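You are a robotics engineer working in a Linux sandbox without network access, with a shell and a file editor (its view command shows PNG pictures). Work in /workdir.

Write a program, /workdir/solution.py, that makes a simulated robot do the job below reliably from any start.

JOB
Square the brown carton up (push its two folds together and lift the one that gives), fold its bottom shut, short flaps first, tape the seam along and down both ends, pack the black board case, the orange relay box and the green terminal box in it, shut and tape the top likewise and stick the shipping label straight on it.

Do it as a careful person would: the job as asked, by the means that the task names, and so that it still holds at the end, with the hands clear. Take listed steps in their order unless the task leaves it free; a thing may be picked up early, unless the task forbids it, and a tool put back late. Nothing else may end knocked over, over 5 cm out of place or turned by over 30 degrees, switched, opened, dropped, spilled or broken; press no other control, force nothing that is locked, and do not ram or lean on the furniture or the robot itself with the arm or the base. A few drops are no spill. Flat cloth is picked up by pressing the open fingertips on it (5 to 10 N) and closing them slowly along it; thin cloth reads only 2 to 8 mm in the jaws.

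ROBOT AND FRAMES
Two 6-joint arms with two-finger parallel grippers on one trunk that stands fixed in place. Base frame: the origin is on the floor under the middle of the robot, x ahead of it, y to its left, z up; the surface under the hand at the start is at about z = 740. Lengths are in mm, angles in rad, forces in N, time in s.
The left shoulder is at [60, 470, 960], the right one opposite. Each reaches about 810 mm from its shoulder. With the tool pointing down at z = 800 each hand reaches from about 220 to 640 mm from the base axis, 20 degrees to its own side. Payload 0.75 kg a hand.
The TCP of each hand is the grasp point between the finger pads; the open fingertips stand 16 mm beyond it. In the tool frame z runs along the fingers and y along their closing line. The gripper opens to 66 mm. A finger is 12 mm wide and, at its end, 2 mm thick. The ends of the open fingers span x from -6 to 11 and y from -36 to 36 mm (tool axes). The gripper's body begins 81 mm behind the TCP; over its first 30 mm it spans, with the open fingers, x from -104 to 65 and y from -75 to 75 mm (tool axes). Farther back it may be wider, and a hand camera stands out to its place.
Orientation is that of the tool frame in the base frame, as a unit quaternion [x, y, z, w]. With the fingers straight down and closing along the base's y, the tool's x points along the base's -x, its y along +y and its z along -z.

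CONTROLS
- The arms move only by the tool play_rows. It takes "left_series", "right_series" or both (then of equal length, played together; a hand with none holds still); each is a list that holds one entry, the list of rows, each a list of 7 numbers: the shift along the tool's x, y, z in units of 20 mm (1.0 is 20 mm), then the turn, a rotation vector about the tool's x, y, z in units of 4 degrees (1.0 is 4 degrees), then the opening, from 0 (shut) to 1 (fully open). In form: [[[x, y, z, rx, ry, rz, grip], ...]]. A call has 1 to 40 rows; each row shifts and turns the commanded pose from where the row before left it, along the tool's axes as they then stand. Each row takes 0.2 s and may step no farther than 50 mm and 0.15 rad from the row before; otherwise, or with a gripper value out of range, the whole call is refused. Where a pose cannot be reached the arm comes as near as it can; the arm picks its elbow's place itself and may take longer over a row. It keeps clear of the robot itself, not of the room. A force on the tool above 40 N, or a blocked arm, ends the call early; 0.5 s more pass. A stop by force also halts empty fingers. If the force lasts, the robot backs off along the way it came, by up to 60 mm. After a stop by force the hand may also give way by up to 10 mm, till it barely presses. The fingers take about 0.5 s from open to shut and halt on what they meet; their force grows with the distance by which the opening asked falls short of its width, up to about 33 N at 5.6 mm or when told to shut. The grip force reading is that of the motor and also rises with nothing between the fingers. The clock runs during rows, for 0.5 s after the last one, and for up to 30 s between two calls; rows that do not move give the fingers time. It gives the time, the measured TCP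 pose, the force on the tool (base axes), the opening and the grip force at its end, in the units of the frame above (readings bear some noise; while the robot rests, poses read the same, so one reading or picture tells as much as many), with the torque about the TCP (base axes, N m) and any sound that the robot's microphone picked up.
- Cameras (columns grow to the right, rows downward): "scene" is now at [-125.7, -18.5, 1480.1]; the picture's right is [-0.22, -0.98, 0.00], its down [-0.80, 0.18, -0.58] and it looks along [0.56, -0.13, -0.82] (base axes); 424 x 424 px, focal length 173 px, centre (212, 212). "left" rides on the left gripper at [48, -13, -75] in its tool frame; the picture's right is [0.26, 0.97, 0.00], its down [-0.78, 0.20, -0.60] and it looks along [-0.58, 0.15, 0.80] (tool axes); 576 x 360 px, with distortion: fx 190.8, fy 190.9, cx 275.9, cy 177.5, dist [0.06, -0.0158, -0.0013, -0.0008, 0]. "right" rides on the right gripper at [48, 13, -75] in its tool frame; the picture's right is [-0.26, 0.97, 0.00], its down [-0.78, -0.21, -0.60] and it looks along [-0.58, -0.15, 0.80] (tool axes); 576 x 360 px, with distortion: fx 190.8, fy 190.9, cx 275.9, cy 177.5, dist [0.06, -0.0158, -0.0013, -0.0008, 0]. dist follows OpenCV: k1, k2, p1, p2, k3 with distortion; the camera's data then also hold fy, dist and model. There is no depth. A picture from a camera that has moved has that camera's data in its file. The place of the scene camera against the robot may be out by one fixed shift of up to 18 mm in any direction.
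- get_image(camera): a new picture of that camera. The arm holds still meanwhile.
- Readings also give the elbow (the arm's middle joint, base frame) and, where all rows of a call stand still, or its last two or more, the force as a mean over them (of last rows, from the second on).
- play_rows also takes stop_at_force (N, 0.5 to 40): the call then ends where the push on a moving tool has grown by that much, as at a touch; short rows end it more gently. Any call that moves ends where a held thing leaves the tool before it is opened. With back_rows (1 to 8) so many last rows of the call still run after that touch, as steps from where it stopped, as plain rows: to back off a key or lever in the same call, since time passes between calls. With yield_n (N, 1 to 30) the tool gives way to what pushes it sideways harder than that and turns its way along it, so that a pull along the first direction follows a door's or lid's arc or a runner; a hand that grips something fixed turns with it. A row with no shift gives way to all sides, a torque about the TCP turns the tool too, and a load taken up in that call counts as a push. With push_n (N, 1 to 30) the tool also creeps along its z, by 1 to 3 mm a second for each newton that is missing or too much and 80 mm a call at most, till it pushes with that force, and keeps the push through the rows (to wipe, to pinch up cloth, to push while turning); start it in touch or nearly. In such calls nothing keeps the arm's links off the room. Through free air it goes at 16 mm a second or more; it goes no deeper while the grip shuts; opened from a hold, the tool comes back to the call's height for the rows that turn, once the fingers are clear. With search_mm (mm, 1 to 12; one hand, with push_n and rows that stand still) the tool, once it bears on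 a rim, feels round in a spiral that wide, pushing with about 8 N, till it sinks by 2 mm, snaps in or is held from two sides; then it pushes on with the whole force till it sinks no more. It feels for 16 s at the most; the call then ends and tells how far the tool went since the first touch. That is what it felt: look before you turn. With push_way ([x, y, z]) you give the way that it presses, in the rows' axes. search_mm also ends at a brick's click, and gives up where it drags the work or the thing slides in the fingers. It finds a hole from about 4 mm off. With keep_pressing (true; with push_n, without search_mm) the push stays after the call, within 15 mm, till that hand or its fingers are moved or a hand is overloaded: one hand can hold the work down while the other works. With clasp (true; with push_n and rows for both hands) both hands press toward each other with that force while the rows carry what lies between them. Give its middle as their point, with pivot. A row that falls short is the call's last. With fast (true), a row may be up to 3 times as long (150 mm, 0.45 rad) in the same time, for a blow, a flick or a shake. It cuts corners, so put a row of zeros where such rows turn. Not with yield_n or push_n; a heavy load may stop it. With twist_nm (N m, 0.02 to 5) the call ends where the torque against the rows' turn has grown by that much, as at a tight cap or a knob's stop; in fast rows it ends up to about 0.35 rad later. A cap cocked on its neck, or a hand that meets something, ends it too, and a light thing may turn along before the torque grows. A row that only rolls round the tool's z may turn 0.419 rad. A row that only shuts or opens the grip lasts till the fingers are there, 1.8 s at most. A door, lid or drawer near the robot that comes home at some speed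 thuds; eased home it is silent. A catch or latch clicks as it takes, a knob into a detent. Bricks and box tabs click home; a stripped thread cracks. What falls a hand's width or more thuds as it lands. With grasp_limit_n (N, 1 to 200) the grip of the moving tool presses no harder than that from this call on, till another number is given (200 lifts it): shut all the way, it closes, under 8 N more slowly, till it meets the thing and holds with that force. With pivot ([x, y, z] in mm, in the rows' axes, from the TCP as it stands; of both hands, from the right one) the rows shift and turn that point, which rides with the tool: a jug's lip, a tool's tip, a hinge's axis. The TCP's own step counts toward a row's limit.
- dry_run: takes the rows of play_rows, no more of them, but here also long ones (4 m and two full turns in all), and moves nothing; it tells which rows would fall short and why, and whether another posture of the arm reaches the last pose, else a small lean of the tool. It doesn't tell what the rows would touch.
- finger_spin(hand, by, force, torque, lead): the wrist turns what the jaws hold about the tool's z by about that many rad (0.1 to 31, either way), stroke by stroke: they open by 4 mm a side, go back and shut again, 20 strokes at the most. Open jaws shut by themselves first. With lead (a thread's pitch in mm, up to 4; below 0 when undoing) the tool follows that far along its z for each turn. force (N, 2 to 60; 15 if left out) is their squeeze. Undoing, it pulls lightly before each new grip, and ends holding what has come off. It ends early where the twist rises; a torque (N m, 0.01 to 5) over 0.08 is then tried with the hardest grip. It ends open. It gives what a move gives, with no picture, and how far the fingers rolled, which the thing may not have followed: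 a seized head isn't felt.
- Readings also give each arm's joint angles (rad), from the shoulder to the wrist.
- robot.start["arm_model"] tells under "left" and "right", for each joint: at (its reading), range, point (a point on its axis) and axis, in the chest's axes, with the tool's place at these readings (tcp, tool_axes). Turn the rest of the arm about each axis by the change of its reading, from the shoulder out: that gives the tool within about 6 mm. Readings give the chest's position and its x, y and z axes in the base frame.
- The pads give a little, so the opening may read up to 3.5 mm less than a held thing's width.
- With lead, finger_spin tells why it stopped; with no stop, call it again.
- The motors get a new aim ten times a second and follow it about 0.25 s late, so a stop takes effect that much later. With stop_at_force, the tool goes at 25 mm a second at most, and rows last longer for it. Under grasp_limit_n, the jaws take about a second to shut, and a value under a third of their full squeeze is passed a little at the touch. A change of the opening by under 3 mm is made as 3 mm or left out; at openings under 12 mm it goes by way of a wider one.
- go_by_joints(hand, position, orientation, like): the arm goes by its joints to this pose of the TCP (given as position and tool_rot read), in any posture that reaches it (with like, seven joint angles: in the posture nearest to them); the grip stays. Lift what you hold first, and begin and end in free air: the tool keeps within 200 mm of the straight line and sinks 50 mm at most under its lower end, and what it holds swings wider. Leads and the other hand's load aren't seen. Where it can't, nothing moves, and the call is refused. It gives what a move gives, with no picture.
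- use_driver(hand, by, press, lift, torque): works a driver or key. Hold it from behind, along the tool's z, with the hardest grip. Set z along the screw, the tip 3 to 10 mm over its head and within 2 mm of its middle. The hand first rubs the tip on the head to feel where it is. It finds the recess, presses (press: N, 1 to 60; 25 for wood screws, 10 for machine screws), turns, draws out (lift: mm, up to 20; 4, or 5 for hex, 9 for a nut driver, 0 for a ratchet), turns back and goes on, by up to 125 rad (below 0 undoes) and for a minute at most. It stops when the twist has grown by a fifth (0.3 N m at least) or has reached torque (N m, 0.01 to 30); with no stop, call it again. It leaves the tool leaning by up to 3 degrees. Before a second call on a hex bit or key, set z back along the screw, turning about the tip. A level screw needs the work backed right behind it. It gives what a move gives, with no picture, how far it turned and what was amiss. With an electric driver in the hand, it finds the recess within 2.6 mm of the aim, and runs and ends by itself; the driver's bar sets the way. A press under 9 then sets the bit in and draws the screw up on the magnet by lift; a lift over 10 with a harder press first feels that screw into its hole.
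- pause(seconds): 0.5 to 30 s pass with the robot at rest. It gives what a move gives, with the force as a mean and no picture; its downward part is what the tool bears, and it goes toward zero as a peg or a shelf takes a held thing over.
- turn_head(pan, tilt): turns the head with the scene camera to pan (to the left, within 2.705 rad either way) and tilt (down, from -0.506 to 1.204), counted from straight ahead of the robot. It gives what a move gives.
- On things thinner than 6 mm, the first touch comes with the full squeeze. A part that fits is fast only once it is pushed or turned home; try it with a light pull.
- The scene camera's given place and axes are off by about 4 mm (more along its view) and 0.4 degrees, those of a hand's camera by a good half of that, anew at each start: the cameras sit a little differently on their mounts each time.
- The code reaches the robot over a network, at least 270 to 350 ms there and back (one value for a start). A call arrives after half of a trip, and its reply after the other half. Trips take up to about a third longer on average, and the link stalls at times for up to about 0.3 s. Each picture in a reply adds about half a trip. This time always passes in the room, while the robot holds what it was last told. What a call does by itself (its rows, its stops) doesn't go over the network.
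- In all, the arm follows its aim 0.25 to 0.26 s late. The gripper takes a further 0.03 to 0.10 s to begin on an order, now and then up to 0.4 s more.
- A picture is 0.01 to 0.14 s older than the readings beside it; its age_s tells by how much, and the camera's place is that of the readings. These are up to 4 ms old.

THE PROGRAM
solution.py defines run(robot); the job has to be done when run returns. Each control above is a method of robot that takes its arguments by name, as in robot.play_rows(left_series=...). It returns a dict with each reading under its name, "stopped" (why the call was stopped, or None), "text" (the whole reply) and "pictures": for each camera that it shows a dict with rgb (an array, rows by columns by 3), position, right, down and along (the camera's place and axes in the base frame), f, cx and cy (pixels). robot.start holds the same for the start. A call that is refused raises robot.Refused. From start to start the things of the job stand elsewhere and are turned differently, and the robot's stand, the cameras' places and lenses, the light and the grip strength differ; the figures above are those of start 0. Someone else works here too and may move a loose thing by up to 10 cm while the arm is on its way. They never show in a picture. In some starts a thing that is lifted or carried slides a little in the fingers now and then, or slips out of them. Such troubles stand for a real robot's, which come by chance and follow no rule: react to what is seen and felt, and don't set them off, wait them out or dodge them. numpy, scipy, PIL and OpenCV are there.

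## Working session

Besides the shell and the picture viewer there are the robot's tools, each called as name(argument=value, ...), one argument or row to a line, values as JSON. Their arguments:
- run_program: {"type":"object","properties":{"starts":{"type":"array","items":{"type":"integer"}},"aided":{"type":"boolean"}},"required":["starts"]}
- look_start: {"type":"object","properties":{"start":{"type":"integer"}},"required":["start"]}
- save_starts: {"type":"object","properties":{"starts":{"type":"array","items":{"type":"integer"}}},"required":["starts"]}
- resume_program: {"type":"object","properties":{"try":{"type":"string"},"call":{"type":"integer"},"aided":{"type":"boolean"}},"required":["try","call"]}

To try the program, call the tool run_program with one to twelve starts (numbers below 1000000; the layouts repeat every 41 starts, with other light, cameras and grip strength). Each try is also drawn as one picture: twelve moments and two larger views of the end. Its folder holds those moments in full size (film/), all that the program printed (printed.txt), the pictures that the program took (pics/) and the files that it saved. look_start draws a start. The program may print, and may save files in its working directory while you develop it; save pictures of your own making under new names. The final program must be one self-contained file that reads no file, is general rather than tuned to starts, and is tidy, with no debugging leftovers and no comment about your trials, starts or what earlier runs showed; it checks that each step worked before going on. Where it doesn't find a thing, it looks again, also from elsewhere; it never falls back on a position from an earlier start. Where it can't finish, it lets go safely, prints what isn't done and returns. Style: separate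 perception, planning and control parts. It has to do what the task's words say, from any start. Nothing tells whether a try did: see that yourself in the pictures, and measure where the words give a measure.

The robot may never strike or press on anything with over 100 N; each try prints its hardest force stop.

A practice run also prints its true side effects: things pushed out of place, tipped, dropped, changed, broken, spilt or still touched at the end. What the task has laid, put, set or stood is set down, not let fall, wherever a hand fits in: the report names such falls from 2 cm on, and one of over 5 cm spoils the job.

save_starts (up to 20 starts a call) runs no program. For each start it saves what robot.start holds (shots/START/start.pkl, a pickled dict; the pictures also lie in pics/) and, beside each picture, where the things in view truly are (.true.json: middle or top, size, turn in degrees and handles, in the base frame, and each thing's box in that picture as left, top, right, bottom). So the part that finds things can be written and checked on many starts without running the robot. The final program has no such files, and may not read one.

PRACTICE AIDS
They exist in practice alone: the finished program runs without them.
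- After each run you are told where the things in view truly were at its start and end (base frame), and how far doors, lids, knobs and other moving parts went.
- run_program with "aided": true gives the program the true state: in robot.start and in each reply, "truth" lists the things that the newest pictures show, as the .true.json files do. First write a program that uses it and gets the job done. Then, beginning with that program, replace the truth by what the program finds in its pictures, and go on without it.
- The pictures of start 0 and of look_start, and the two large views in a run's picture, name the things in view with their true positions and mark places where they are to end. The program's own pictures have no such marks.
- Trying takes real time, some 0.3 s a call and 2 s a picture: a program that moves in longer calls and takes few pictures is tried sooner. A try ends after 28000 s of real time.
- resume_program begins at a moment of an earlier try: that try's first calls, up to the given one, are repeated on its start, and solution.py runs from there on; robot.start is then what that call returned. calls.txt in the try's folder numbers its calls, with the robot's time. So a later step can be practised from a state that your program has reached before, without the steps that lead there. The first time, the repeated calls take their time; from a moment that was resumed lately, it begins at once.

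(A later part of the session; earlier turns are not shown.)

View /workdir/v/a.png

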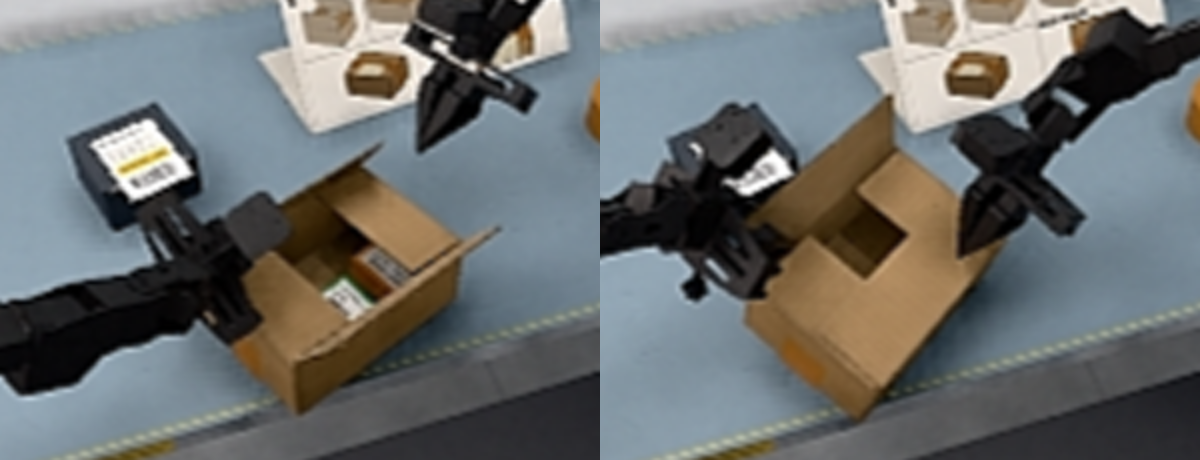

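```bash
cd /workdir && cat v/off.py && wc -l src/*.py && cat src/job.py
```

```text
import sys; sys.path.insert(0,'/workdir/v')
from lib import *
import json
def pic(run,n):
    f=glob.glob('runs/%s/pics/%03d_scene.png'%(run,n))[0]; p=json.load(open(f[:-4]+'.json')); p['rgb']=cv2.imread(f)[:,:,::-1]; return p
def build(run,n0,s0,shift=(0,0,0)):
    job=Job(types.SimpleNamespace(start=start(s0),Refused=RuntimeError))
    for a in job.rig.arms.values(): a.q=PARK.copy()
    p=pic(run,n0); v=View(p); c,l=search_carton(v,Carton(np.zeros(3)),*WHOLE_BENCH,np.arange(-180,0,8.0)); g=white_balance([v],c)
    look=lambda n:View(pic(run,n),gain=g)
    v=look(n0); c,_=fit_carton([v],c); job.world.carton=c
    for sh in [FEEDER,GUN]+[s[0] for s in reversed(BOXES.values())]: ok=job.eyes.thing(v,sh); print(sh.name,ok and np.round(place_of(job.world.places[sh])))
    job.world.map=BenchMap(job.eyes.seeing(v),points_on(job.world.blocks(Carton))); m=job.world.map
    print('carton',c.place.round(),{k:(np.round(x) if np.isscalar(x) else x) for k,x in vars(m).items() if np.isscalar(x)},m.leaflet[0].p.round(),m.leaflet[1].round(),np.round(place_of(m.leaflet[0])))
    job.layout=L=Layout(job.world); print('layout',L.flat,L.work,L.pack)
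    return job,look
if __name__=='__main__':
    s0=sorted(glob.glob('shots/*/start.pkl'))[0].split('/')[1]
    if sys.argv[1]=='518':
        job,look=build('096_start518',66,s0); L=job.layout
        flat,_=fit_carton([look(89)],job.world.carton.but(place=vec(388,-135,-69)),8); job.world.carton=flat; print(flat.place,L.suits(flat),np.round(list(L.flat_merits(flat.place))),np.round(list(L.flat_merits(L.flat))))
        home=Carton(L.flat).pose.p; end=flat.but(place=place_of(resting(*flat.place).shifted(LEVEL*(home-flat.pose.p)))); print('end',end.place,L.suits(end),np.round(list(L.flat_merits(end.place))))
        print([distances(shifting_sweep(flat,flat.place,c.place),L.fixed).min() for c in (flat,end)],bool(L.stroke(flat,end)))
        try: print(L.choose_drag(flat)[1].place)
        except Trouble as t: print(t)
    else:
        job,look=build('096_start520',68,s0); job.eyes.thing(look(345),GUN); print('gun',np.round(place_of(job.world.places[GUN])))
        job.world.carton=Carton(job.layout.work,BOTTOM_UP,90,SHUT_FLAPS)
        print('goal',place_of(job.layout.choose_gun_rest(job.world.places[GUN],job.layout.taken)))
    31 src/body.py
    60 src/carton.py
   171 src/control.py
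   169 src/dev.py
    96 src/eyes.py
   154 src/geo.py
    69 src/hands.py
    19 src/head.py
   557 src/job.py
   323 src/layout.py
   494 src/moves.py
   233 src/plan.py
   174 src/see.py
    70 src/things.py
   236 src/vision.py
  2856 total
# ---------------------------------------------------------------- control: the job
class Job:
    """The steps of the job. Each looks first, so that it can be tried again from whatever state a failure has left."""

    def __init__(self, robot):
        self.rig, self.world = Rig(robot), World()
        self.eyes, self.hands = Eyes(self.rig, self.world), Hands(self.rig, self.world)
        self.left, self.right = self.rig.arms.values()
        self.layout = None
        self.gun_home = self.gun_rest = None       # where the gun belongs, and where it rests while the job lasts
        self.gun_roll = 0
        self.fold_rise = 2.0                       # how far above the right fold's crease to aim; lower, the carton tilts as a whole
        self.rise = 0.0                            # how much higher than thought the roller has felt the carton's top to be
        self.swerve = 0.0                          # how far to the back the roller has to be steered to stay on the seam
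        self.taken_from = None                     # where the box in a hand came from
        self.label_turn = None                     # the left hand's turn on the label while it holds that
        self.undone = []

    def steps(self):
        return ([("find the carton and learn the arms", self.calibrate), ("find the other things", self.survey),
                 ("square the carton up", self.square_up), ("stand it bottom up", self.stand_up),
                 ("fold its bottom shut", self.shut), ("tape its bottom", self.tape), ("turn it over", self.turn_over),
                 ("open it wide", self.open_wide)] + [(f"pack the {name}", functools.partial(self.pack, name)) for name in BOXES]
                + [("fold its top shut", self.shut), ("tape its top", self.tape), ("put the tape gun back", self.put_gun_back),
                   ("stick the label on", self.stick_label), ("clear the hands", lambda: self.hands.park(*HANDS))])

    def run(self):
        steps = self.steps()
        for index, (_, step) in enumerate(steps):
            try:
                self.persist(step, "right", "left", tries=6)
            except Exception:
                self.undone += [what for what, _ in steps[index:]]
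                break
        print("Not done: " + "; ".join(self.undone) if self.undone else "The carton is packed, taped and labelled.")

    def persist(self, action, *hands, tries=4):
        """Try an action till it works; after any failure these hands let go and withdraw, one that holds the carton last."""
        for left in reversed(range(tries)):
            try:
                return action()
            except Exception as trouble:
                print("Trouble:", trouble)
                hands = sorted(hands, key=lambda hand: self.rig.arms[hand].holds(BOARD))
                for way_out, hand in itertools.chain(*(((self.unload, hand), (self.hands.back_off, hand)) for hand in hands),
                                                     ((self.hands.park, hand) for hand in hands)):
                    with contextlib.suppress(Trouble):
                        way_out(hand)
                if not left:
                    raise

    def unload(self, hand):
        """Set down what a hand still holds."""
        shape, grip = self.world.loads.get(hand, (None, None))
        if shape is GUN and self.right.gap > 12:
            for rise in (90, 40, 0):
                with contextlib.suppress(Trouble):
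                    self.rig.move(right=(self.right.target.shifted(rise * Z), GUN_WEIGHT), pace=8)
                    return self.lay_gun_down()
        elif isinstance(shape, Box) and self.rig.arms[hand].holds(shape.size[1]):
            self.rig.move(**{hand: self.rig.arms[hand].target.shifted(50 * Z)}, pace=10)
            self.set_box_down(hand, shape, self.taken_from)

    # ---- looking for things
    def find(self, name, spot, hands):
        """Look till spot(view) has found it: with the scene camera, again with these hands out of the way, then with theirs."""
        if spot(self.rig.look("scene")):
            return
        self.hands.park(*hands)
        if spot(self.rig.look("scene")):
            return
        for hand in hands:
            for aside in (0, 250, 450):
                middle = vec(450, -100 - SENSE[hand] * aside, BENCH)
                if (self.hands.point_camera(hand, middle + lattice((-130, 130, 2), (-130, 130, 2), (0, 0, 1)), middle + vec(-60, 0, 330))
                        and spot(self.rig.look(hand))):
                    return self.hands.park(hand)
            self.hands.park(hand)
        raise Trouble(f"the {name} is not to be seen")

    def idle(self):
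        """The hands that neither hold nor press anything."""
        return [hand for hand, arm in self.rig.arms.items()
                if not (hand in self.world.loads or arm.push.any() or arm.gap > arm.opening + 1)]

    def find_thing(self, shape):
        self.find(shape.name, lambda view: self.eyes.thing(view, shape), self.idle())
        return self.world.places[shape]

    def find_box(self, name):
        """Find a box, and give the shape in which it lies. A lost one may lie any way up, which only a close look tells."""
        if (box := self.world.box(name)) and not box.leans:
            with contextlib.suppress(Trouble):
                self.find_thing(box)
                return box
            del self.world.places[box]
        self.find(name, lambda view: self.eyes.thing(view, *BOXES[name]), self.idle())
        box = self.world.box(name)
        pose = self.world.places[box]
        for hand in sorted(self.idle(), key=lambda hand: SENSE[hand] * (pose.p[1] + 60)):
            if self.hands.point_camera(hand, pose @ points_on(box.hull), pose @ (210 * Z)):
                view = self.rig.look(hand)
                seen = self.eyes.thing(view, *BOXES[name], only=(pose.p[:2], NEARBY / 4)) or self.eyes.thing(view, *BOXES[name])
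                self.hands.park(hand)
                if seen:
                    break
        return self.world.box(name)

    def find_carton(self, *guesses, give=5.0):
        guesses = guesses or [self.world.carton]
        self.world.carton = guesses[0]
        self.find("carton", lambda view: self.eyes.carton(view, guesses, give), self.idle())
        return self.world.carton

    def find_lying(self, likeliest):
        return self.find_carton(likeliest, *(likeliest.but(angle=angle) for angle in (30, 2, 60, 80, 15, 45, 100)), give=8)

    def find_flaps(self):
        """Find the standing carton, whose upper flaps have sprung back as far as they have been folded."""
        carton = sprung(self.world.carton)
        front, right, _, left = carton.upper
        return self.find_carton(carton, *(carton.but(upper=(front, right, back, left)) for back in (5, 48) if front > 40))

    def aim(self, planner, look):
        """Go to where a plan begins and look again, till what it is for is seen where the plan has it. Gives the plan."""
        plan = planner()
        for _ in range(4):
            self.hands.approach(plan)
            look()
            plan = planner()
            if all(self.rig.arms[hand].target.near(course(plan, hand)[0][0], 20, 12) for hand in HANDS if hand in plan[0]):
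                return plan
        raise Trouble("a thing does not stay in its place")

    def aim_at(self, shape, hand, planner):
        return self.aim(lambda: planner(self.world.places[shape]), lambda: self.eyes.closely(shape, hand) or self.find_thing(shape))

    def aim_at_carton(self, planner):
        return self.aim(lambda: planner(self.world.carton), self.find_carton)

    def calibrate(self):
        self.hands.park(*HANDS)
        self.find("flat carton", self.eyes.flat_carton, HANDS)
        views = self.eyes.views(["scene"], Carton)
        for hand in HANDS:
            for q in calibration_postures(hand, self.world.carton, self.hands.obstacles(hand)):
                self.hands.travel(hand, q, margin=50, rest=1)
                views += self.eyes.views([hand], Carton)
            self.hands.park(hand)
        self.eyes.calibrate(views)

    def survey(self):
        self.find_carton()
        for shape in [FEEDER, GUN] + [shapes[0] for shapes in reversed(BOXES.values())]:
            self.find_thing(shape)
        self.hands.park(*HANDS)
        self.eyes.bench()
        self.layout = Layout(self.world)

    # ---- small things
    def pick_box(self, hand, box, grip):
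        """Take a box with that grip, or the same from its other end if it has been turned."""
        first = self.world.places[box]

        def planner(pose):
            self.taken_from = pose @ Pose(R=rot(Z, 180 * int(pose.R[:, 0] @ first.R[:, 0] < 0)))
            if pose.gap(first)[0] > 12 and grasp_merit(hand, self.taken_from @ grip, self.world.blocks(box)) < -0.5:
                raise Trouble(f"the {box.name} is out of the {hand} hand's reach")
            return plan_picking(hand, box, self.taken_from, grip)

        plan = self.aim_at(box, hand, planner)
        self.layout.caution += 5
        self.hands.perform(plan[:3])
        self.layout.caution = 0.0
        self.hands.perform(plan[3:])
        self.world.loads[hand] = box, grip
        del self.world.places[box]

    def set_box_down(self, hand, box, goal):
        self.hands.run(plan_placing(hand, box, goal, self.world.loads[hand][1]))
        del self.world.loads[hand]
        self.world.places[box] = goal

    def nudge(self, box):
        pose, (plan, goal) = self.world.places[box], self.layout.choose_nudge(box)
        self.hands.approach(plan)
        if self.find_thing(box).gap(pose)[0] < 10:
            self.hands.perform(plan[1:])
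            self.world.places[box] = goal
        self.hands.park(*self.idle())

    def move_box(self, name, choose_move, good):
        """Move a box, from hand to hand if need be, till its place is good. Gives its shape."""
        for _ in range(6):
            box = self.find_box(name)
            pose = self.world.places[box]
            if good(box, pose):
                return box
            if box.leans or not pick_merit(box, pose, self.layout.beside(box)):
                self.nudge(box)
                continue
            move = choose_move(box)
            if move is None:
                break
            hand, grip, goal = move
            self.pick_box(hand, box, grip)
            self.set_box_down(hand, box, goal)
            self.hands.park(hand)
        raise Crowded(f"there is no good place for the {name}")

    def make_room(self, cloud):
        """Move the gun and the boxes out of a cloud of points."""
        if room_for(GUN, self.find_thing(GUN), cloud) < 12:
            self.slide_gun(self.layout.choose_gun_rest(self.world.places[GUN], np.vstack([cloud, self.layout.taken])))
        for name in sorted(filter(self.world.box, BOXES), key=lambda name: -self.world.places[self.world.box(name)].p[1]):
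            self.persist(lambda: self.move_box(name, lambda box: self.layout.choose_parking(box, cloud),
                                               lambda box, pose: room_for(box, pose, cloud) > 10), *HANDS, tries=3)

    def grasp_gun(self, planner):
        """The plan for a move of the gun, with the hand at its beginning."""
        plan = self.aim_at(GUN, "right", planner)
        self.gun_home = self.gun_home or self.world.places[GUN]
        return plan

    def slide_gun(self, goal):
        for _ in range(3):
            if self.find_thing(GUN).near(goal, 15, 6):
                return
            self.hands.perform(self.grasp_gun(lambda gun: plan_gun_sliding(gun, goal)))
            self.world.places[GUN] = goal
            self.hands.park("right")
        raise Trouble("the tape gun does not slide to its place")

    def take_gun(self):
        self.slide_gun(self.layout.choose_gun_rest(self.find_thing(GUN), self.layout.taken))
        self.gun_roll, _ = choose_gun_roll(self.world.places[GUN], self.world.carton)
        plan = self.grasp_gun(lambda gun: plan_gun_grasp(gun, self.gun_roll) + plan_gun_lifting(gun, self.world.carton))
        self.hands.perform(plan[:-2])
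        self.gun_rest = self.world.places.pop(GUN)
        self.world.loads["right"] = GUN, GUN_GRIP
        self.hands.perform(plan[-2:])

    def lay_gun_down(self):
        self.hands.perform(plan_gun_laying(self.gun_rest, self.world.carton, self.gun_roll))
        del self.world.loads["right"]
< truncated lines 292-299 >
... """Drag the flat carton to where it can be squared."""
        for _ in range(8):
            flat = self.find_carton()
            if self.layout.suits(flat):
                return self.make_room(squaring_sweep(flat, self.layout.work))
            plan, goal = self.layout.choose_drag(flat)
            self.make_room(low(sweep(plan), shifting_sweep(flat, flat.place, goal.place)))
            self.hands.approach(plan)
            if self.find_carton().pose.gap(flat.pose)[0] < 15:
                self.hands.perform(plan[1:])
                self.world.carton = goal
            self.hands.park(*HANDS)
        raise Trouble("the flat carton does not come to its place")

    def square_up(self):
        def planner(carton):
            if carton.angle < 10 and not self.layout.suits(carton):
                raise Trouble("the flat carton has been moved")
            return Squaring(carton).plan()

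        if self.find_lying(self.world.carton).angle < 10:
            self.drag()
        if self.world.carton.angle < 76:
            self.aim_at_carton(planner)
            self.hands.perform(Squaring(self.world.carton).feeling())
            self.push_folds(Squaring(self.world.carton, self.right.miss[2] + self.fold_rise))
            self.hands.park("left")
            self.find_lying(squared(self.world.carton))
        if abs(self.world.carton.angle - 90) > 14:
            raise Trouble(f"the carton's corner stands at {self.world.carton.angle:.0f} degrees")

    def push_folds(self, squaring):
        def excess():
            """How much farther apart than planned the hands are."""
            return self.left.pose.gap(self.right.pose)[0] - self.left.target.gap(self.right.target)[0]

        self.hands.perform(squaring.gripping())
        before = excess()
        if before < -20:
            self.fold_rise = max(self.fold_rise - 1.5, -1)
            raise Trouble("a fingertip has missed its fold")
        self.hands.perform(squaring.opening())
        if abs(excess() - before) > 6.5:           # the fingertip has slid off the crease, or under it
            self.fold_rise = min(self.fold_rise + 1.2, 4.5)
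            self.hands.perform(squaring.giving_up())
            raise Trouble("the carton does not give")
        self.hands.perform(squaring.finishing())

    def stand_up(self):
        carton = self.world.carton
        standing = carton.but(place=self.layout.work, stance=BOTTOM_UP)
        if self.find_carton(carton, standing).stance == LYING:
            self.hands.perform(self.aim_at_carton(lambda lying: plan_standing(lying, standing)))
            if self.find_carton(standing, carton).stance == LYING:
                raise Trouble("the carton still lies")

    def bring_carton(self, place, *pinch):
        """Bring the standing carton to a place by its back flap; it is left held with that pinch."""
        taken = pinch
        for _ in range(7):
            carton = self.find_carton()
            goal = carton.but(place=place)
            if not self.right.holds(BOARD):
                taken = choose_pinch(carton, goal, pinch)
                self.hands.perform(self.aim_at_carton(lambda carton: plan_pinching(carton, *taken)))
            elif not carton.pose.near(goal.pose, 12, 4):
                self.hands.perform(plan_shifting(carton, self.right.target, goal))
                self.world.carton = goal
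            elif taken != pinch:
                self.hands.back_off("right")
            else:
                return carton
        raise Trouble("the carton does not come to its place")

    def shut(self):
        """Fold the upper flaps in, the short ones first; the left hand is left pressing the long ones down."""
        def folded(**flaps):
            upper = dict(zip(("front", "right", "back", "left"), self.world.carton.upper)) | flaps
            return self.find_carton(self.world.carton.but(angle=90, upper=tuple(upper.values())), give=2)

        if self.find_flaps().upper[BACK] > 35:
            return self.hold_shut()
        pinch = (25, 52, 1) if self.world.carton.stance == BOTTOM_UP else (20, 45, -1)
        self.fold_left_flap(self.bring_carton(self.layout.work, *pinch))
        self.hands.run(plan_right_flap(folded(left=92, back=0), self.left.target))
        self.fold_front_flap(folded(right=80, back=34))
        self.hands.run(plan_back_flap(folded(front=90, right=90, back=15)))
        self.hands.back_off("right", 90)
        folded(back=90)
        self.check_shut()

    def fold_left_flap(self, held):
        carton, plan = pulled_square(held), plan_straddling(held, self.right.target)
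        self.hands.approach(plan + plan_left_flap(carton))
        self.hands.perform(plan[1:])
        self.hands.perform(plan_left_flap(carton, self.left.miss @ carton.pose.R[:, 1]))
        self.hands.back_off("right", 50)

    def fold_front_flap(self, carton):
        """If the flap meets the edge of a short one, the hands are pushed apart; pushing on would wedge a finger."""
        plan = plan_front_flap(carton, self.left.target)
        self.hands.approach(plan)
        self.hands.perform(plan[1:3])
        if carton.stance == BOTTOM_UP and (self.left.miss - self.right.miss) @ carton.pose.R[:, 1] > 3:
            raise Trouble("the front flap jams")
        self.hands.perform(plan[3:])
        if not self.gap_covered():
            raise Trouble("the front flap is not down")

    def carry(self, place):
        """Carry the shut carton to a place."""
        self.hands.park(*HANDS)
        self.hands.perform(self.aim_at_carton(lambda carton: plan_carrying(carton, carton.but(place=place))))
        self.hands.park(*HANDS)
        self.find_carton(self.world.carton.but(place=place), self.world.carton)

    def carry_for(self, merits):
        """Carry the shut carton to a place with these merits, unless it stands at one."""
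        place = self.layout.choose_place(self.world.carton, merits)
        if place is not self.world.carton.place:
            self.carry(place)

    def hold_shut(self):
        if not self.world.carton.pose.near(self.world.carton.but(place=self.layout.work).pose, 30, 8):
            self.carry(self.layout.work)
        self.hands.perform(self.aim_at_carton(plan_holding))
        self.check_shut()

    def gap_covered(self):
        """Whether the front flap is seen to cover the gap between the short ones."""
        gap = self.world.carton.top @ lattice((-16, 24, 5), (-55, -35, 3), (0, 0, 1))
        return not self.eyes.share("scene", gap, "lit card", Carton) < 0.5

    def check_shut(self):
        if abs(self.left.miss[2]) > 15 or not self.gap_covered():
            raise Trouble("the flaps do not lie flat")

    def tape(self):
        """Tape the seam, and again while the tape shows gaps."""
        for _ in range(3):
            self.lay_strips()
            cover = self.tape_cover()
            if cover > 0.9:
                return
        if cover < 0.6:
            raise Trouble("the tape does not cover the seam and both ends")
        self.undone.append(f"close the gaps in the tape on its {'top' if self.world.carton.stance == UPRIGHT else 'bottom'}")

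    def lay_strips(self):
        if not self.left.push.any():
            self.find_flaps()
            self.hold_shut()
        self.persist(self.take_gun, "right", tries=3)
        self.find_carton(self.world.carton.but(upper=SHUT_FLAPS), give=2)
        for way, legs in tape_strokes():
            if way:
                self.rise = self.swerve = 0.0
                self.roll([way])
            else:
                self.hands.back_off("left", 75)
                self.hands.run(plan_steadying(self.find_carton(give=2), *BESIDE_GUN))
            if legs:
                self.make_stroke(legs, afresh=bool(way))
        self.hands.back_off("left", 75)
        self.lay_gun_down()

    def roll(self, legs):
        """Take the roller through some legs. Where it presses on the top, the soft arm tells how high that is."""
        for leg in legs:
            grip = self.world.loads["right"][1]
            self.hands.perform(plan_rolling(self.world.carton, grip, [leg], self.rise, self.swerve, -self.left.push[2]))
            if self.right.push[2] < -4:
                self.rise = np.clip(self.rise + 0.7 * self.right.miss[2], -9, 4)
                self.steer()

    def steer(self):
        """The roller tends to run off toward the front, and lays no tape beside the seam; so aim a little to the back of that."""
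        drift = self.eyes.drift()
        self.swerve = max(self.swerve, 5) if np.isnan(drift) else np.clip(self.swerve + 0.6 * (3 - drift), -8, 20)

    def make_stroke(self, legs, afresh):
        """Make a stroke with the gun, afresh or without setting it down anew; and again if no tape is heard to come off the roll."""
        for _ in range(3):
            if afresh:
                self.eyes.gun_grip()
                carton = self.world.carton
                if not (self.eyes.carton(self.rig.look("scene"), [carton], 2) and self.world.carton.pose.near(carton.pose, 25, 8)):
                    raise Trouble("the carton has slipped away")
                self.roll([legs[0][:1]])
                self.rig.settle("right")
            self.rig.heard = ""
            self.roll(legs if afresh else legs[2:])
            if "rip" in self.rig.heard:
                return
            self.roll([legs[0][:1]])
            afresh = True
        raise Trouble("the tape does not take")

    def tape_cover(self):
        """The least share that the tape is seen to cover of the seam and of either end."""
        carton = self.find_carton(give=2)
        seam, *ends = tape_spots(carton)
        shares = [1.0, self.eyes.share("scene", seam, "tape", Carton)]
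        for hand, spots in zip(HANDS, ends):
            if self.hands.point_camera(hand, spots, carton.top @ vec(240 * SENSE[hand], 0, 40)):
                shares.append(self.eyes.share(hand, spots, "tape", Carton))
        return np.nanmin(shares)

    def turn_over(self):
        if self.find_stance() == BOTTOM_UP:
            self.carry_for(self.layout.turning_merits)
            self.make_room(turning_sweep(self.world.carton) - 8 * Z)      # the hands hang lower than planned
            self.hands.perform(self.aim_at_carton(lambda carton: plan_turning(carton, turned_over(carton))))
            self.world.carton = turned_over(self.world.carton)
            if self.find_stance() == BOTTOM_UP:
                raise Trouble("the carton has not turned over")

    def find_stance(self):
        """Which way up the carton with the taped bottom stands. Its outline is the same either way, but the tape tells."""
        self.hands.park(*HANDS)
        bottom_up = self.find_carton().but(stance=BOTTOM_UP, upper=SHUT_FLAPS)
        taped = self.eyes.share("scene", tape_spots(bottom_up)[0], "lit tape", Carton)
        if taped > 0.5:
            self.world.carton = bottom_up
        elif taped < 0.2 and self.world.carton.stance == BOTTOM_UP:
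            self.world.carton = bottom_up.but(stance=UPRIGHT, upper=OPEN_FLAPS)
        return self.world.carton.stance

    def open_wide(self):
        """Bend the front flap out, and bring the carton to where the right hand can reach into it."""
        self.hands.park("left")
        if self.find_carton().upper[FRONT] > -15:
            self.hands.run(plan_splaying(self.bring_carton(self.layout.work, -30, 25, -1)))
            self.world.carton = self.world.carton.but(upper=(SPLAYED, 0, 0, 0))
            self.hands.park("left")
        if self.bring_carton(self.layout.pack, -30, 25, -1).upper[FRONT] > -15:
            raise Trouble("the front flap does not stay out")
        self.hands.back_off("right")

    def pack(self, name):
        def packing(box, pose):
            return choose_packing_grip(box, pose, self.layout.beside(box))

        def hand_over():
            return self.move_box(name, self.layout.choose_handing, lambda box, pose: not box.leans and packing(box, pose)[1] > 3)

        if self.find_carton().pose.gap(self.world.carton.but(place=self.layout.pack).pose)[0] > 30:
            self.open_wide()
        if not self.world.box(name) and self.is_packed(name):
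            return
        try:
            box = hand_over()
        except Crowded:
            self.make_room(handing_sweep(self.find_box(name)))
            box = hand_over()
        grip = packing(box, self.world.places[box])[0]
        self.pick_box("right", box, grip)
        self.hands.perform(self.aim_at_carton(lambda carton: plan_packing(carton, box, grip)))
        del self.world.loads["right"]
        if not self.is_packed(name) and self.eyes.thing(self.rig.look("scene"), *BOXES[name]):
            raise Trouble(f"the {name} is not in the carton")

    def is_packed(self, name):
        """Whether the right hand's camera shows a box's paint in the carton."""
        inside = self.world.carton.pose @ lattice((-102, 102, 52), (-68, 68, 35), (-18, -18, 1))
        seen = (self.hands.point_camera("right", inside[::37], self.world.carton.top @ (200 * Z))
                and self.eyes.share("right", inside, BOXES[name][0].paint) > 0.02)
        self.hands.park("right")
        return seen

    def stick_label(self):
        if not self.label_cover() > 0.4:
            if self.label_turn is None:
                self.label_turn = self.take_label()
            self.world.loads["left"] = LABEL, label_grip(15, self.label_turn)
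            self.hands.perform(self.aim_at_carton(lambda carton: plan_label_laying(label_goal(carton), self.label_turn)))
            del self.world.loads["left"]
            self.label_turn = None
        self.hands.run(plan_steadying(self.world.carton, *BESIDE_LABEL))
        self.hands.run(plan_label_pressing(label_goal(self.world.carton)))
        self.hands.back_off("left")
        if self.label_cover() < 0.6:
            raise Trouble("the label is not on the carton")

    def take_label(self):
        """Make room for the left hand at the feeder, and draw the label from it. Gives the hand's turn on it."""
        feeder = self.find_thing(FEEDER)
        self.carry_for(self.layout.label_merits)
        carton = self.world.carton
        turn, _ = choose_label_turn(feeder, carton)
        plan = self.aim(lambda: plan_label_taking(self.world.places[FEEDER], turn) + plan_label_laying(label_goal(carton), turn),
                        lambda: self.find_thing(FEEDER))
        self.hands.perform(plan[:len(plan_label_taking(feeder, turn))])
        if self.eyes.share("left", self.left.pose @ label_grip(15, turn).inv() @ label_spots(0.4), "print") < 0.2:
            raise Trouble("there is no label in the fingers")
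        return turn

    def label_cover(self):
        """The share of the label's place on the carton that shows it."""
        self.hands.park(*HANDS)
        return self.eyes.share("scene", label_goal(self.find_carton()) @ label_spots(0.75), "print", Carton)


def run(robot):
    Job(robot).run()
```

```bash
cd /workdir && cat src/layout.py && cat src/hands.py
```

```text
# ---------------------------------------------------------------- planning: where things go
# Places (x, y, turn) at which both arms work best; the nearest one that this bench has room for is taken.
FLAT_SPOT, WORK_SPOT, PACK_SPOT = vec(405, -130, -68), vec(385, -160, -65), vec(385, -255, -110)
SHARED_SPOT, GUN_SPOT = vec(335, -35, 155), vec(460, -600, 0)
TURNING_SHIFT = vec(5, -45, -8)
ROOM_FOR_BOXES = 420                           # the bench that is wanted left of the flat carton's place
GUN_POINTS = GUN_GRIP.inv() @ points_on(GUN.hull)


def around(place, xs, ys, turns, best=np.zeros(3)):
    """Places on a lattice of steps from this one, those nearest to the best step first."""
    steps = lattice(xs, ys, turns)
    return place + steps[np.argsort(np.linalg.norm((steps - best) * vec(1, 1, 2), axis=1), kind="stable")]


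def low(*clouds):
    """Those points that are low enough to meet a thing on the bench."""
    cloud = np.vstack(clouds)
    return cloud[cloud[:, 2] < BENCH + 110]


def room_for(shape, pose, cloud):
    return distances(cloud, placed(pose, shape.hull)).min()


def squaring_sweep(flat, work):
    lying, standing = squared(flat), Carton(work, BOTTOM_UP, 88)
    body = lying.pose.inv() @ points_on(lying.blocks())
    return low(sweep(Squaring(flat).plan()), points_on(flat.blocks()),
               *(pose @ body for pose in standing_poses(lying, standing, np.linspace(0, 1, 6), 0)))


def shifting_sweep(carton, start, end):
    return low(*(points_on(carton.but(place=place).blocks()) for place in np.linspace(start, end, 9)))


def turned_over(carton):
    return Carton(carton.place + TURNING_SHIFT, UPRIGHT, 90)


def turning_sweep(carton):
    goal = turned_over(carton)
    body = goal.pose.inv() @ points_on(goal.blocks())
    return low(sweep(plan_turning(carton, goal)), *(turning_pose(carton, goal, share, 0) @ body for share in np.linspace(0, 1, 13)))


def handing_sweep(box):
    pose = resting(*SHARED_SPOT)
    return low(sweep(plan_picking("right", box, pose, packing_grip(box, -1))), pose @ points_on(box.hull))


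def plan_folding(carton):
    """The folding of the first three flaps, all of which the left hand has to reach without letting go."""
    plan = [dict(left=stage.get("left")) for stage in plan_straddling(carton, Pose()) + plan_left_flap(carton)]
    for planner in (plan_right_flap, plan_front_flap):
        plan += [dict(left=stage.get("left")) for stage in planner(carton, course(plan, "left")[-1][0])]
    return plan


def plan_taping(carton):
    return plan_rolling(carton, GUN_GRIP, [leg for way, legs in tape_strokes() for leg in [way] + legs])


def choose_pinch(carton, goal, wanted):
    """How to take the back flap to bring the standing carton to the goal: as wanted, if the arm can."""
    def merit(pinch):
        plan = plan_pinching(carton, *pinch)
        return ease_of(plan + plan_shifting(carton, plan[1]["right"], goal))

    return choose([wanted, *itertools.product((25, 70, -30), (45, 25, 8, -25), (1, -1))], merit, 0.03)[0]


def choose_gun_roll(gun, carton):
    """How far the hand has to lean to take the gun, so that its wrist lasts through the taping; and the arm's ease then."""
    return choose((6, 9, 12, 15), lambda roll: ease_of(plan_gun_grasp(gun, roll) + plan_gun_lifting(gun, carton)), 0.1)


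def choose_label_turn(feeder, carton):
    """From how far to the left the hand had best take the label; and its room then."""
    def merit(turn):
        taking = plan_label_taking(feeder, turn)
        path, room = follow_plan("left", taking + plan_label_laying(label_goal(carton), turn))
        yield 200 * room
        if room > 0:
            yield clearances("left", path[0], hand_points(24), carton.blocks()).min()
            yield distances(sweep(taking), carton.blocks()).min()

    return choose((0, 20, 35, -15, 43, 50), merit, 25)


def grasp_merit(hand, tool, blocks):
    """How well a hand can take or leave a box at this pose: above 0 it can."""
    path, room = follow(hand, [tool.shifted(65 * Z), tool])
    if room < 0.08:
        return -1.0
    clear = min(clearances(hand, path[-1], skin, others).min() - spare
                for skin, others, spare in ((hand_points(OPEN), blocks, 0), (PALM_POINTS, blocks, 10), (PALM_POINTS, FURNITURE, 0)))
    return min(100 * room, 2 * clear - 6, np.degrees(path[-1][2]) - 45, 25) + 15 * (-tool.R[2, 2] - 1) - 5 * (path[-1][4] < 0)


def headroom(box, pose, blocks):
    """How near a box comes to the blocks when it is lifted."""
    return distances(pose.shifted(60 * Z) @ points_on(box.hull, 15), blocks).min()


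def good_picks(hand, box, pose, blocks):
    """The best few grips with which a hand can take a box at this pose and lift it, each as (merit, hand, grip)."""
    if headroom(box, pose, blocks) < 2:
        return []
    grips = [(box_grip(end, lean, camera, -share * box.size[0]), 12 * share)
             for end, lean, camera, share in itertools.product((1, -1), (15, 25, 35, 45), (1, -1), (0, 0.15, 0.3))]
    picks = [(grasp_merit(hand, pose @ grip, blocks) - cost, hand, grip) for grip, cost in grips]
    return sorted((pick for pick in picks if pick[0] > 0), key=lambda pick: -pick[0])[:7]


def pick_merit(box, pose, blocks):
    return max((pick[0] for hand in HANDS for pick in good_picks(hand, box, pose, blocks)), default=0)


def choose_packing_grip(box, pose, blocks):
    """The grip for packing a box, and its merit; at best the hand leans away from the robot, as it does in the carton."""
    away = 1 if pose.R[0, 0] > 0 else -1
    return choose((packing_grip(box, end) for end in (away, -away)), lambda grip: grasp_merit("right", pose @ grip, blocks), 15)


class Layout:
    """Where the carton is squared, worked on and packed on this bench, where the gun rests, and the room that all this takes."""

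    def __init__(self, world):
        self.world = world
        self.fixed = placed(world.places[FEEDER], FEEDER.hull) + [world.map.leaflet]
        self.caution = 0.0                         # how much wider a berth to give things, as a hand has met one
        narrow = np.clip(ROOM_FOR_BOXES + FLAT_SPOT[1] - world.map.left, 0, 60)
        self.work, _ = choose(around(WORK_SPOT, (-40, 40, 9), (-30, 20, 6), (-6, 6, 3), -narrow / 3 * Y), self.work_merits, 15)
        self.flat, _ = choose(around(FLAT_SPOT, (-45, 45, 7), (-80, 20, 6), (-8, 8, 5), -narrow * Y), self.flat_merits, 15)
        self.pack, _ = choose(around(PACK_SPOT, (-20, 50, 8), (0, 0, 1), (0, 0, 1)), self.pack_merits, 15)
        upright = Carton(self.work, UPRIGHT, 90)
        self.taken = low(squaring_sweep(Carton(self.flat), self.work), turning_sweep(Carton(self.work, BOTTOM_UP, 90, SHUT_FLAPS)),
                         shifting_sweep(upright, self.work, self.pack))

    def beside(self, *things):
        """The blocks of all other things."""
        return [(pose, half + self.caution) for pose, half in self.world.blocks(*things) + self.fixed]

    def footing(self, carton, overhang):
        """15 for a carton that overhangs the bench by that much, and more for less."""
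        base = points_on(carton.blocks())
        return 15 + overhang + self.world.map.free(base[base[:, 2] < BENCH + 10]).min()

    def work_merits(self, place):
        bottom_up, shut = Carton(place, BOTTOM_UP, 90, SHUT_FLAPS), Carton(place, UPRIGHT, 90, SHUT_FLAPS)
        yield self.footing(shut, 35)
        yield from (14 + 200 * ease_of(plan_folding(carton)) for carton in (bottom_up, shut))
        for carton in (bottom_up, shut):
            yield from (5 + 50 * ease_of(plan) for plan in (plan_back_flap(carton), plan_steadying(carton, *BESIDE_GUN)))
        yield from map(np.add, self.turning_merits(bottom_up), (0, 14, -8))
        yield distances(low(sweep(plan_taping(shut), GUN_POINTS)), self.fixed).min()

    def turning_merits(self, carton):
        plan = plan_turning(carton, turned_over(carton))
        yield 200 * ease_of(plan)
        yield distances(sweep(plan), FURNITURE[1:]).min() - 4
        yield distances(turning_sweep(carton), self.fixed).min() + 8

    def label_merits(self, carton):
        yield choose_label_turn(self.world.places[FEEDER], carton)[1]
        yield 200 * ease_of(plan_steadying(carton, *BESIDE_LABEL) + plan_label_pressing(label_goal(carton)))

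    def flat_merits(self, place):
        flat = Carton(place)
        yield self.footing(flat, 65)
        yield distances(points_on(flat.blocks()), self.fixed).min()
        yield 6 + 150 * ease_of(plan_standing(squared(flat), Carton(self.work, BOTTOM_UP, 88)))
        yield distances(squaring_sweep(flat, self.work), self.fixed).min()
        yield 150 * ease_of(Squaring(flat).plan())

    def pack_merits(self, place):
        carton = Carton(place, UPRIGHT, 90)
        yield self.footing(carton, 25)
        yield distances(shifting_sweep(carton, self.work, place), self.fixed).min()

    def suits(self, flat):
        """Whether the flat carton can be squared where it lies."""
        return ((np.abs(flat.place - self.flat) < (45, 35, 12)).all()
                and min(self.flat_merits(flat.place)) > min(15, *self.flat_merits(self.flat)) - 7)

    def stroke(self, flat, end, spare=0):
        """The plan that drags the flat carton to the end, with both hands if it has to turn; None if there is none with so much to spare."""
        boxes, turned = self.world.blocks(Carton, GUN), flat.pose.gap(end.pose)[1] > 1

        def holds(hand):
            for spot in lattice((-90, 240, 7), (-95, 95, 5), (7, 7, 1)):
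                plan = plan_dragging(hand, spot, flat.place, end.place)
                ends = np.array([resting(*carton.place) @ spot for carton in (flat, end)])
                path, room = follow_plan(hand, plan)
                if room > 0.06 + spare / 300 and min(q[2] for q in path) > 0.8 and self.world.map.free(ends).min() > 15 + spare:
                    cloud = sweep(plan)
                    if distances(cloud, self.fixed).min() > 8 + spare:
                        yield plan, ends, 150 * (distances(cloud, boxes).min() < 12) + 600 * max(0, 0.15 - room, 1 - path[0][2])

        def merit(group):
            ends, cost = np.array([ends for _, ends, _ in group]), sum(cost for *_, cost in group)
            apart = (ends[0] - ends[-1])[:, 1].min()
            return apart - np.linalg.norm(ends[:, 0].mean(0) - flat.pose.p) - cost if apart > 110 or not turned else -np.inf

        before, meanwhile = (distances(shifting_sweep(flat, flat.place, c.place), self.fixed).min() for c in (flat, end))
        if meanwhile > min(before - 2, spare) and (turned or flat.pose.gap(end.pose)[0] > 8):
            options = [list(holds(hand)) for hand in HANDS]
            group, _ = choose(itertools.product(*options) if turned else zip(sum(options, [])), merit, np.inf)
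            return group and together([plan for plan, *_ in group])

    def choose_drag(self, flat):
        """The next stroke that brings the flat carton nearer to its place, as a plan; and the carton after it."""
        home, turn = Carton(self.flat).pose.p, np.clip(wrap(self.flat[2] - flat.place[2]), -45, 45)
        shared = home + (-100 - self.flat[1]) * Y          # both hands reach it there

        def moved(middle, degrees=0):
            shift = LEVEL * (middle - flat.pose.p)
            return flat.but(place=place_of(resting(*flat.place).turned(rot(Z, degrees), flat.pose.p).shifted(shift)))

        def turns(middle):
            return (moved(goal, share * turn) for share in (1, 0.5) for goal in (home, shared, (home + middle) / 2, middle))

        ends = [moved(home), moved((home + flat.pose.p) / 2)]
        if not self.suits(ends[0]):
            stops = [moved(middle) for middle in around(shared, (-60, 20, 5), (-180, 0, 7), (0, 0, 1))]
            ends = itertools.chain(turns(flat.pose.p), (stop for spare in (7, 0) for stop in stops if self.stroke(flat, stop)
                                                        and any(self.stroke(stop, end, spare) for end in turns(stop.pose.p))))
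        for end in itertools.chain(ends, [moved(flat.pose.p + (home - flat.pose.p) * X)]):
            if plan := self.stroke(flat, end):
                return plan, end
        raise Trouble("no hand can drag the flat carton")

    def choose_gun_rest(self, gun, cloud):
        """A place for the gun, out of a cloud of points, from which it can be worked: where it lies, if that will do."""
        carton, others = Carton(self.work, BOTTOM_UP, 90, SHUT_FLAPS), self.beside(GUN)

        def merit(pose):
            hull = placed(pose, GUN.hull)
            room = min(distances(cloud, hull).min() + (3 if pose is gun else -3), self.world.map.free(points_on(hull)).min() + 15)
            if room < 0 or pose is gun:
                return min(room, 200 * choose_gun_roll(pose, carton)[1])
            way = np.vstack([step @ points_on(GUN.hull) for step in between(gun, pose, 30, 10)])
            return min(room, 200 * choose_gun_roll(pose, carton)[1], distances(way, others).min() + 15)

        places = around(GUN_SPOT, (-40, 60, 6), (-60, 80, 8), (-10, 10, 3))
        return choose([gun] + [resting(*place) for place in places], merit, 15)[0]

    def choose_place(self, carton, merits):
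        """A place for the shut carton that has these merits, and to which it can be carried: where it is, if that will do."""
        def merit(place):
            goal, moved = carton.but(place=place), place is not carton.place
            yield from (term + 5 * (not moved) for term in merits(goal))
            if moved:
                plan = plan_carrying(carton, goal)
                yield from (self.footing(goal, 35), 200 * ease_of(plan))
                yield distances(low(sweep(plan), shifting_sweep(carton, carton.place, place)), self.beside(Carton)).min()

        return choose([carton.place, *around(self.work, (-20, 60, 5), (-100, 40, 8), (0, 21, 4))], merit, 15)[0]

    def choose_nudge(self, box):
        """A stroke that drags a box, which leans or which no hand can take, to where one can; and the box's pose after it."""
        pose, blocks = self.world.places[box], self.beside(box)
        start, hull = place_of(pose), points_on(box.hull)

        def merit(option):
            hand, end, spot = option
            way = np.vstack([resting(*place) @ hull for place in np.linspace(start, end, 8)])
            yield 8 + 4 * (distances(way, blocks).min() - min(distances(pose @ hull, blocks).min(), 10))
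            yield 18 + self.world.map.free(resting(*end) @ hull).min()
            if box.leans:
                yield distances(resting(*end) @ hull, blocks).min() - 20
            plan = plan_dragging(hand, spot, start, end)
            path, room = follow_plan(hand, plan)
            yield min(100 * room, np.degrees(path[0][2]) - 35) if room > 0 else -1
            yield min(distances(sweep(plan), blocks).min(), clearances(hand, path[0], PALM_POINTS, blocks).min())
            yield pick_merit(BOXES[box.name][0] if box.leans else box, resting(*end), blocks)

        options = itertools.product(around(start, (-160, 60, 12), (-140, 140, 15), (0, 0, 1)), HANDS,
                                    [box.crown + share * box.size[0] * X for share in (0, -0.25, 0.25)])
        (hand, end, spot), most = choose(((hand, end, spot) for end, hand, spot in options), merit, 7.5)
        if most <= 0:
            raise Trouble(f"no hand can take the {box.name}")
        return plan_dragging(hand, spot, start, end), resting(*end)

    def choose_move(self, box, places, wanted):
        """A hand, a grip and a goal for moving a box to the first free one of the places that is wanted; None if there is none."""
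        pose, blocks = self.world.places[box], self.beside(box)
        picks = sorted(good_picks("left", box, pose, blocks) + good_picks("right", box, pose, blocks), key=lambda pick: -pick[0])
        later = self.beside(box, Carton) + Carton(self.pack, UPRIGHT, 90).blocks()

        def leaves_room(goal):
            """Whether the box at the goal, and those next to it, can be taken again."""
            hull = placed(goal, box.hull)
            return pick_merit(box, goal, later) > 3 and all(
                pick_merit(other, at, self.world.blocks(box, other) + hull) > 0 for other, at in self.world.places.items()
                if isinstance(other, Box) and other is not box and room_for(other, at, points_on(hull)) < 45)

        def options():
            for place in places:
                goal = resting(*place)
                points = goal @ points_on(box.hull)
                if (self.world.map.free(points).min() > -12 and distances(points, blocks).min() > 12
                        and headroom(box, goal, blocks) > 12 and wanted(goal) and leaves_room(goal)):
                    yield from ((merit, hand, grip, goal @ Pose(R=rot(Z, turn))) for merit, hand, grip in picks for turn in (0, 180))

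        best, merit = choose(options(), lambda o: min(o[0], grasp_merit(o[1], o[3] @ o[2], blocks)), min(12, picks[0][0]))
        return best[1:] if merit > 0 else None

    def choose_handing(self, box):
        """A move that takes a box to where the right hand can take it for packing, and the left one can reach."""
        blocks, places = self.beside(box), around(SHARED_SPOT, (-30, 90, 9), (-60, 60, 9), (-40, 40, 5))
        return (self.choose_move(box, places, lambda goal: choose_packing_grip(box, goal, blocks)[1] > 10)
                or self.choose_move(box, places, lambda goal: choose_packing_grip(box, goal, blocks)[1] > 5))

    def choose_parking(self, box, cloud):
        """A move that takes a box out of a cloud of points, for good if it can; or else to where the left hand can take it on."""
        pose, whole = self.world.places[box], np.vstack([cloud, self.taken])
        places = lattice((280, 620, 18), (-470, 370, 43), (0, 150, 6))
        places = places[np.argsort(np.linalg.norm(places[:, :2] - pose.p[:2], axis=1), kind="stable")]
        return (self.choose_move(box, places, lambda goal: room_for(box, goal, whole) > 18)
                or self.choose_move(box, places, lambda goal: room_for(box, goal, cloud) > 18)
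                or (None if good_picks("left", box, pose, self.world.blocks(box)) else self.choose_handing(box)))
# ---------------------------------------------------------------- control: moving through the room
LOW_THINGS = block((200, -1500, 600), (1100, 600, BENCH + 60))          # what may lie on the bench unseen
FAR_THINGS = block((600, -1500, 600), (1100, 600, BENCH + 270))         # and stand at its back


class Hands:
    """Takes the arms through plans, and through free air to where those begin."""

    def __init__(self, rig, world):
        self.rig, self.world, self.arms = rig, world, rig.arms

    def obstacles(self, hand):
        other = self.arms["left" if hand == "right" else "right"]
        return (FURNITURE + [LOW_THINGS, self.world.map.leaflet if self.world.map else FAR_THINGS] + self.world.blocks()
                + arm_blocks(other.hand, other.goal, other.gap) + self.world.load(other.hand, other.target))

    def travel(self, hand, q, margin=25, rest=0):
        arm, blocks = self.arms[hand], self.obstacles(hand)
        skin = np.vstack([hand_points(arm.gap)] + [points_on([item]) for item in self.world.load(hand, Pose())])
        if arm.goal[4] * q[4] < 0:
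            self.rig.swing(hand, find_route(hand, arm.goal, hub(arm.goal), skin, blocks, margin))
            self.rig.jump(hand, hub(q))
        self.rig.swing(hand, find_route(hand, arm.goal, q, skin, blocks, margin), rest)

    def park(self, *hands):
        for arm in map(self.arms.get, hands):
            if not np.allclose(arm.goal, PARK, atol=0.1):
                self.travel(arm.hand, PARK, 40)
            if not arm.exact:
                self.rig.jump(arm.hand, PARK + 0.05 * np.eye(6)[4])

    def approach(self, plan):
        """Bring the hands to where a plan begins, in postures that last through it."""
        hands = [hand for hand in HANDS if course(plan[:1], hand)]
        for hand in hands:
            path, room = follow_plan(hand, plan, self.arms[hand].goal[4] * (hand in self.world.loads))
            opening = course(plan, hand)[0][1]
            if room <= 0:
                raise Trouble(f"the {hand} arm cannot reach all the way")
            if hand not in self.world.loads and opening != self.arms[hand].opening:
                self.rig.move(**{hand: opening})
            self.travel(hand, path[0])
        self.rig.settle(*hands)

    def perform(self, plan):
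        for stage in plan:
            self.rig.move(**stage)

    def run(self, plan):
        self.approach(plan)
        self.perform(plan[1:])

    def point_camera(self, hand, points, eye):
        """Show some points to a free hand's camera, from near that eye; whether that can be done."""
        q = viewpoint(hand, self.arms[hand].goal, points, eye, self.obstacles(hand))
        if q is not None:
            self.rig.move(**{hand: OPEN})
            self.travel(hand, q, rest=1)
        return q is not None

    def back_off(self, hand, mm=60):
        """Stop pushing, open the fingers a little if they hold something, and draw the hand back."""
        arm = self.arms[hand]
        if arm.gap > arm.opening + 1:
            self.rig.move(**{hand: (arm.gap + 27, NO_PUSH)}, rest=1)
        self.world.loads.pop(hand, None)
        ways = ([arm.pose.backed(15 * share), arm.pose.backed(mm * share).shifted(mm * (1 - share) * Z)] for share in (1, 0.5, 0))
        way, _ = choose(ways, lambda way: joint_room(solve_arm(hand, way[-1], arm.goal)), 0.02)
        self.rig.move(**{hand: [(way[0], NO_PUSH), way[1]]}, pace=10)
```

```bash
cd /workdir && sed -i 's/    for a in job.rig.arms.values(): a.q=PARK.copy()/    for a in job.rig.arms.values(): a.q_read=PARK.copy()/' v/off.py && (timeout 100 python3 v/off.py 518 > /tmp/o518.txt 2>&1 & timeout 100 python3 v/off.py 520 > /tmp/o520.txt 2>&1; wait); cat /tmp/o518.txt /tmp/o520.txt
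```

```text
label feeder [573. 124.  -1.]
tape gun [ 456. -523.    4.]
green terminal box [451.  87. 139.]
orange relay box [348.  82. 114.]
black board case [359. 230. 172.]
carton [ 432. -111.  -99.] {'near': np.float64(255.0), 'left': np.float64(295.0)} [ 834. -215.  802.] [100. 230. 180.] [ 834. -215.    0.]
layout [ 405. -130.  -72.] [ 385. -170.  -65.] [ 385. -255. -110.]
[ 398.  -122.7  -69.5] True [69. 57. 27. 51.  9.] [79. 59. 22. 39. 18.]
end [ 401.9 -131.1  -69.5] True [73. 61. 30. 50. 10.]
[np.float64(56.98571421342442), np.float64(56.98571421342442)] True
[ 401.9 -131.1  -69.5]
label feeder [588.  79.  -7.]
tape gun [ 453. -443.    9.]
green terminal box [407. 155. 104.]
orange relay box [325. 130.  99.]
black board case [512. 247.  70.]
carton [369. -57. -68.] {'near': np.float64(230.0), 'left': np.float64(335.0)} [ 804. -280.  802.] [100. 230. 180.] [ 804. -280.    0.]
layout [ 405. -130.  -72.] [ 385. -170.  -65.] [ 385. -255. -110.]
gun [ 621. -508.   97.]
goal [ 420. -600.   10.]
```

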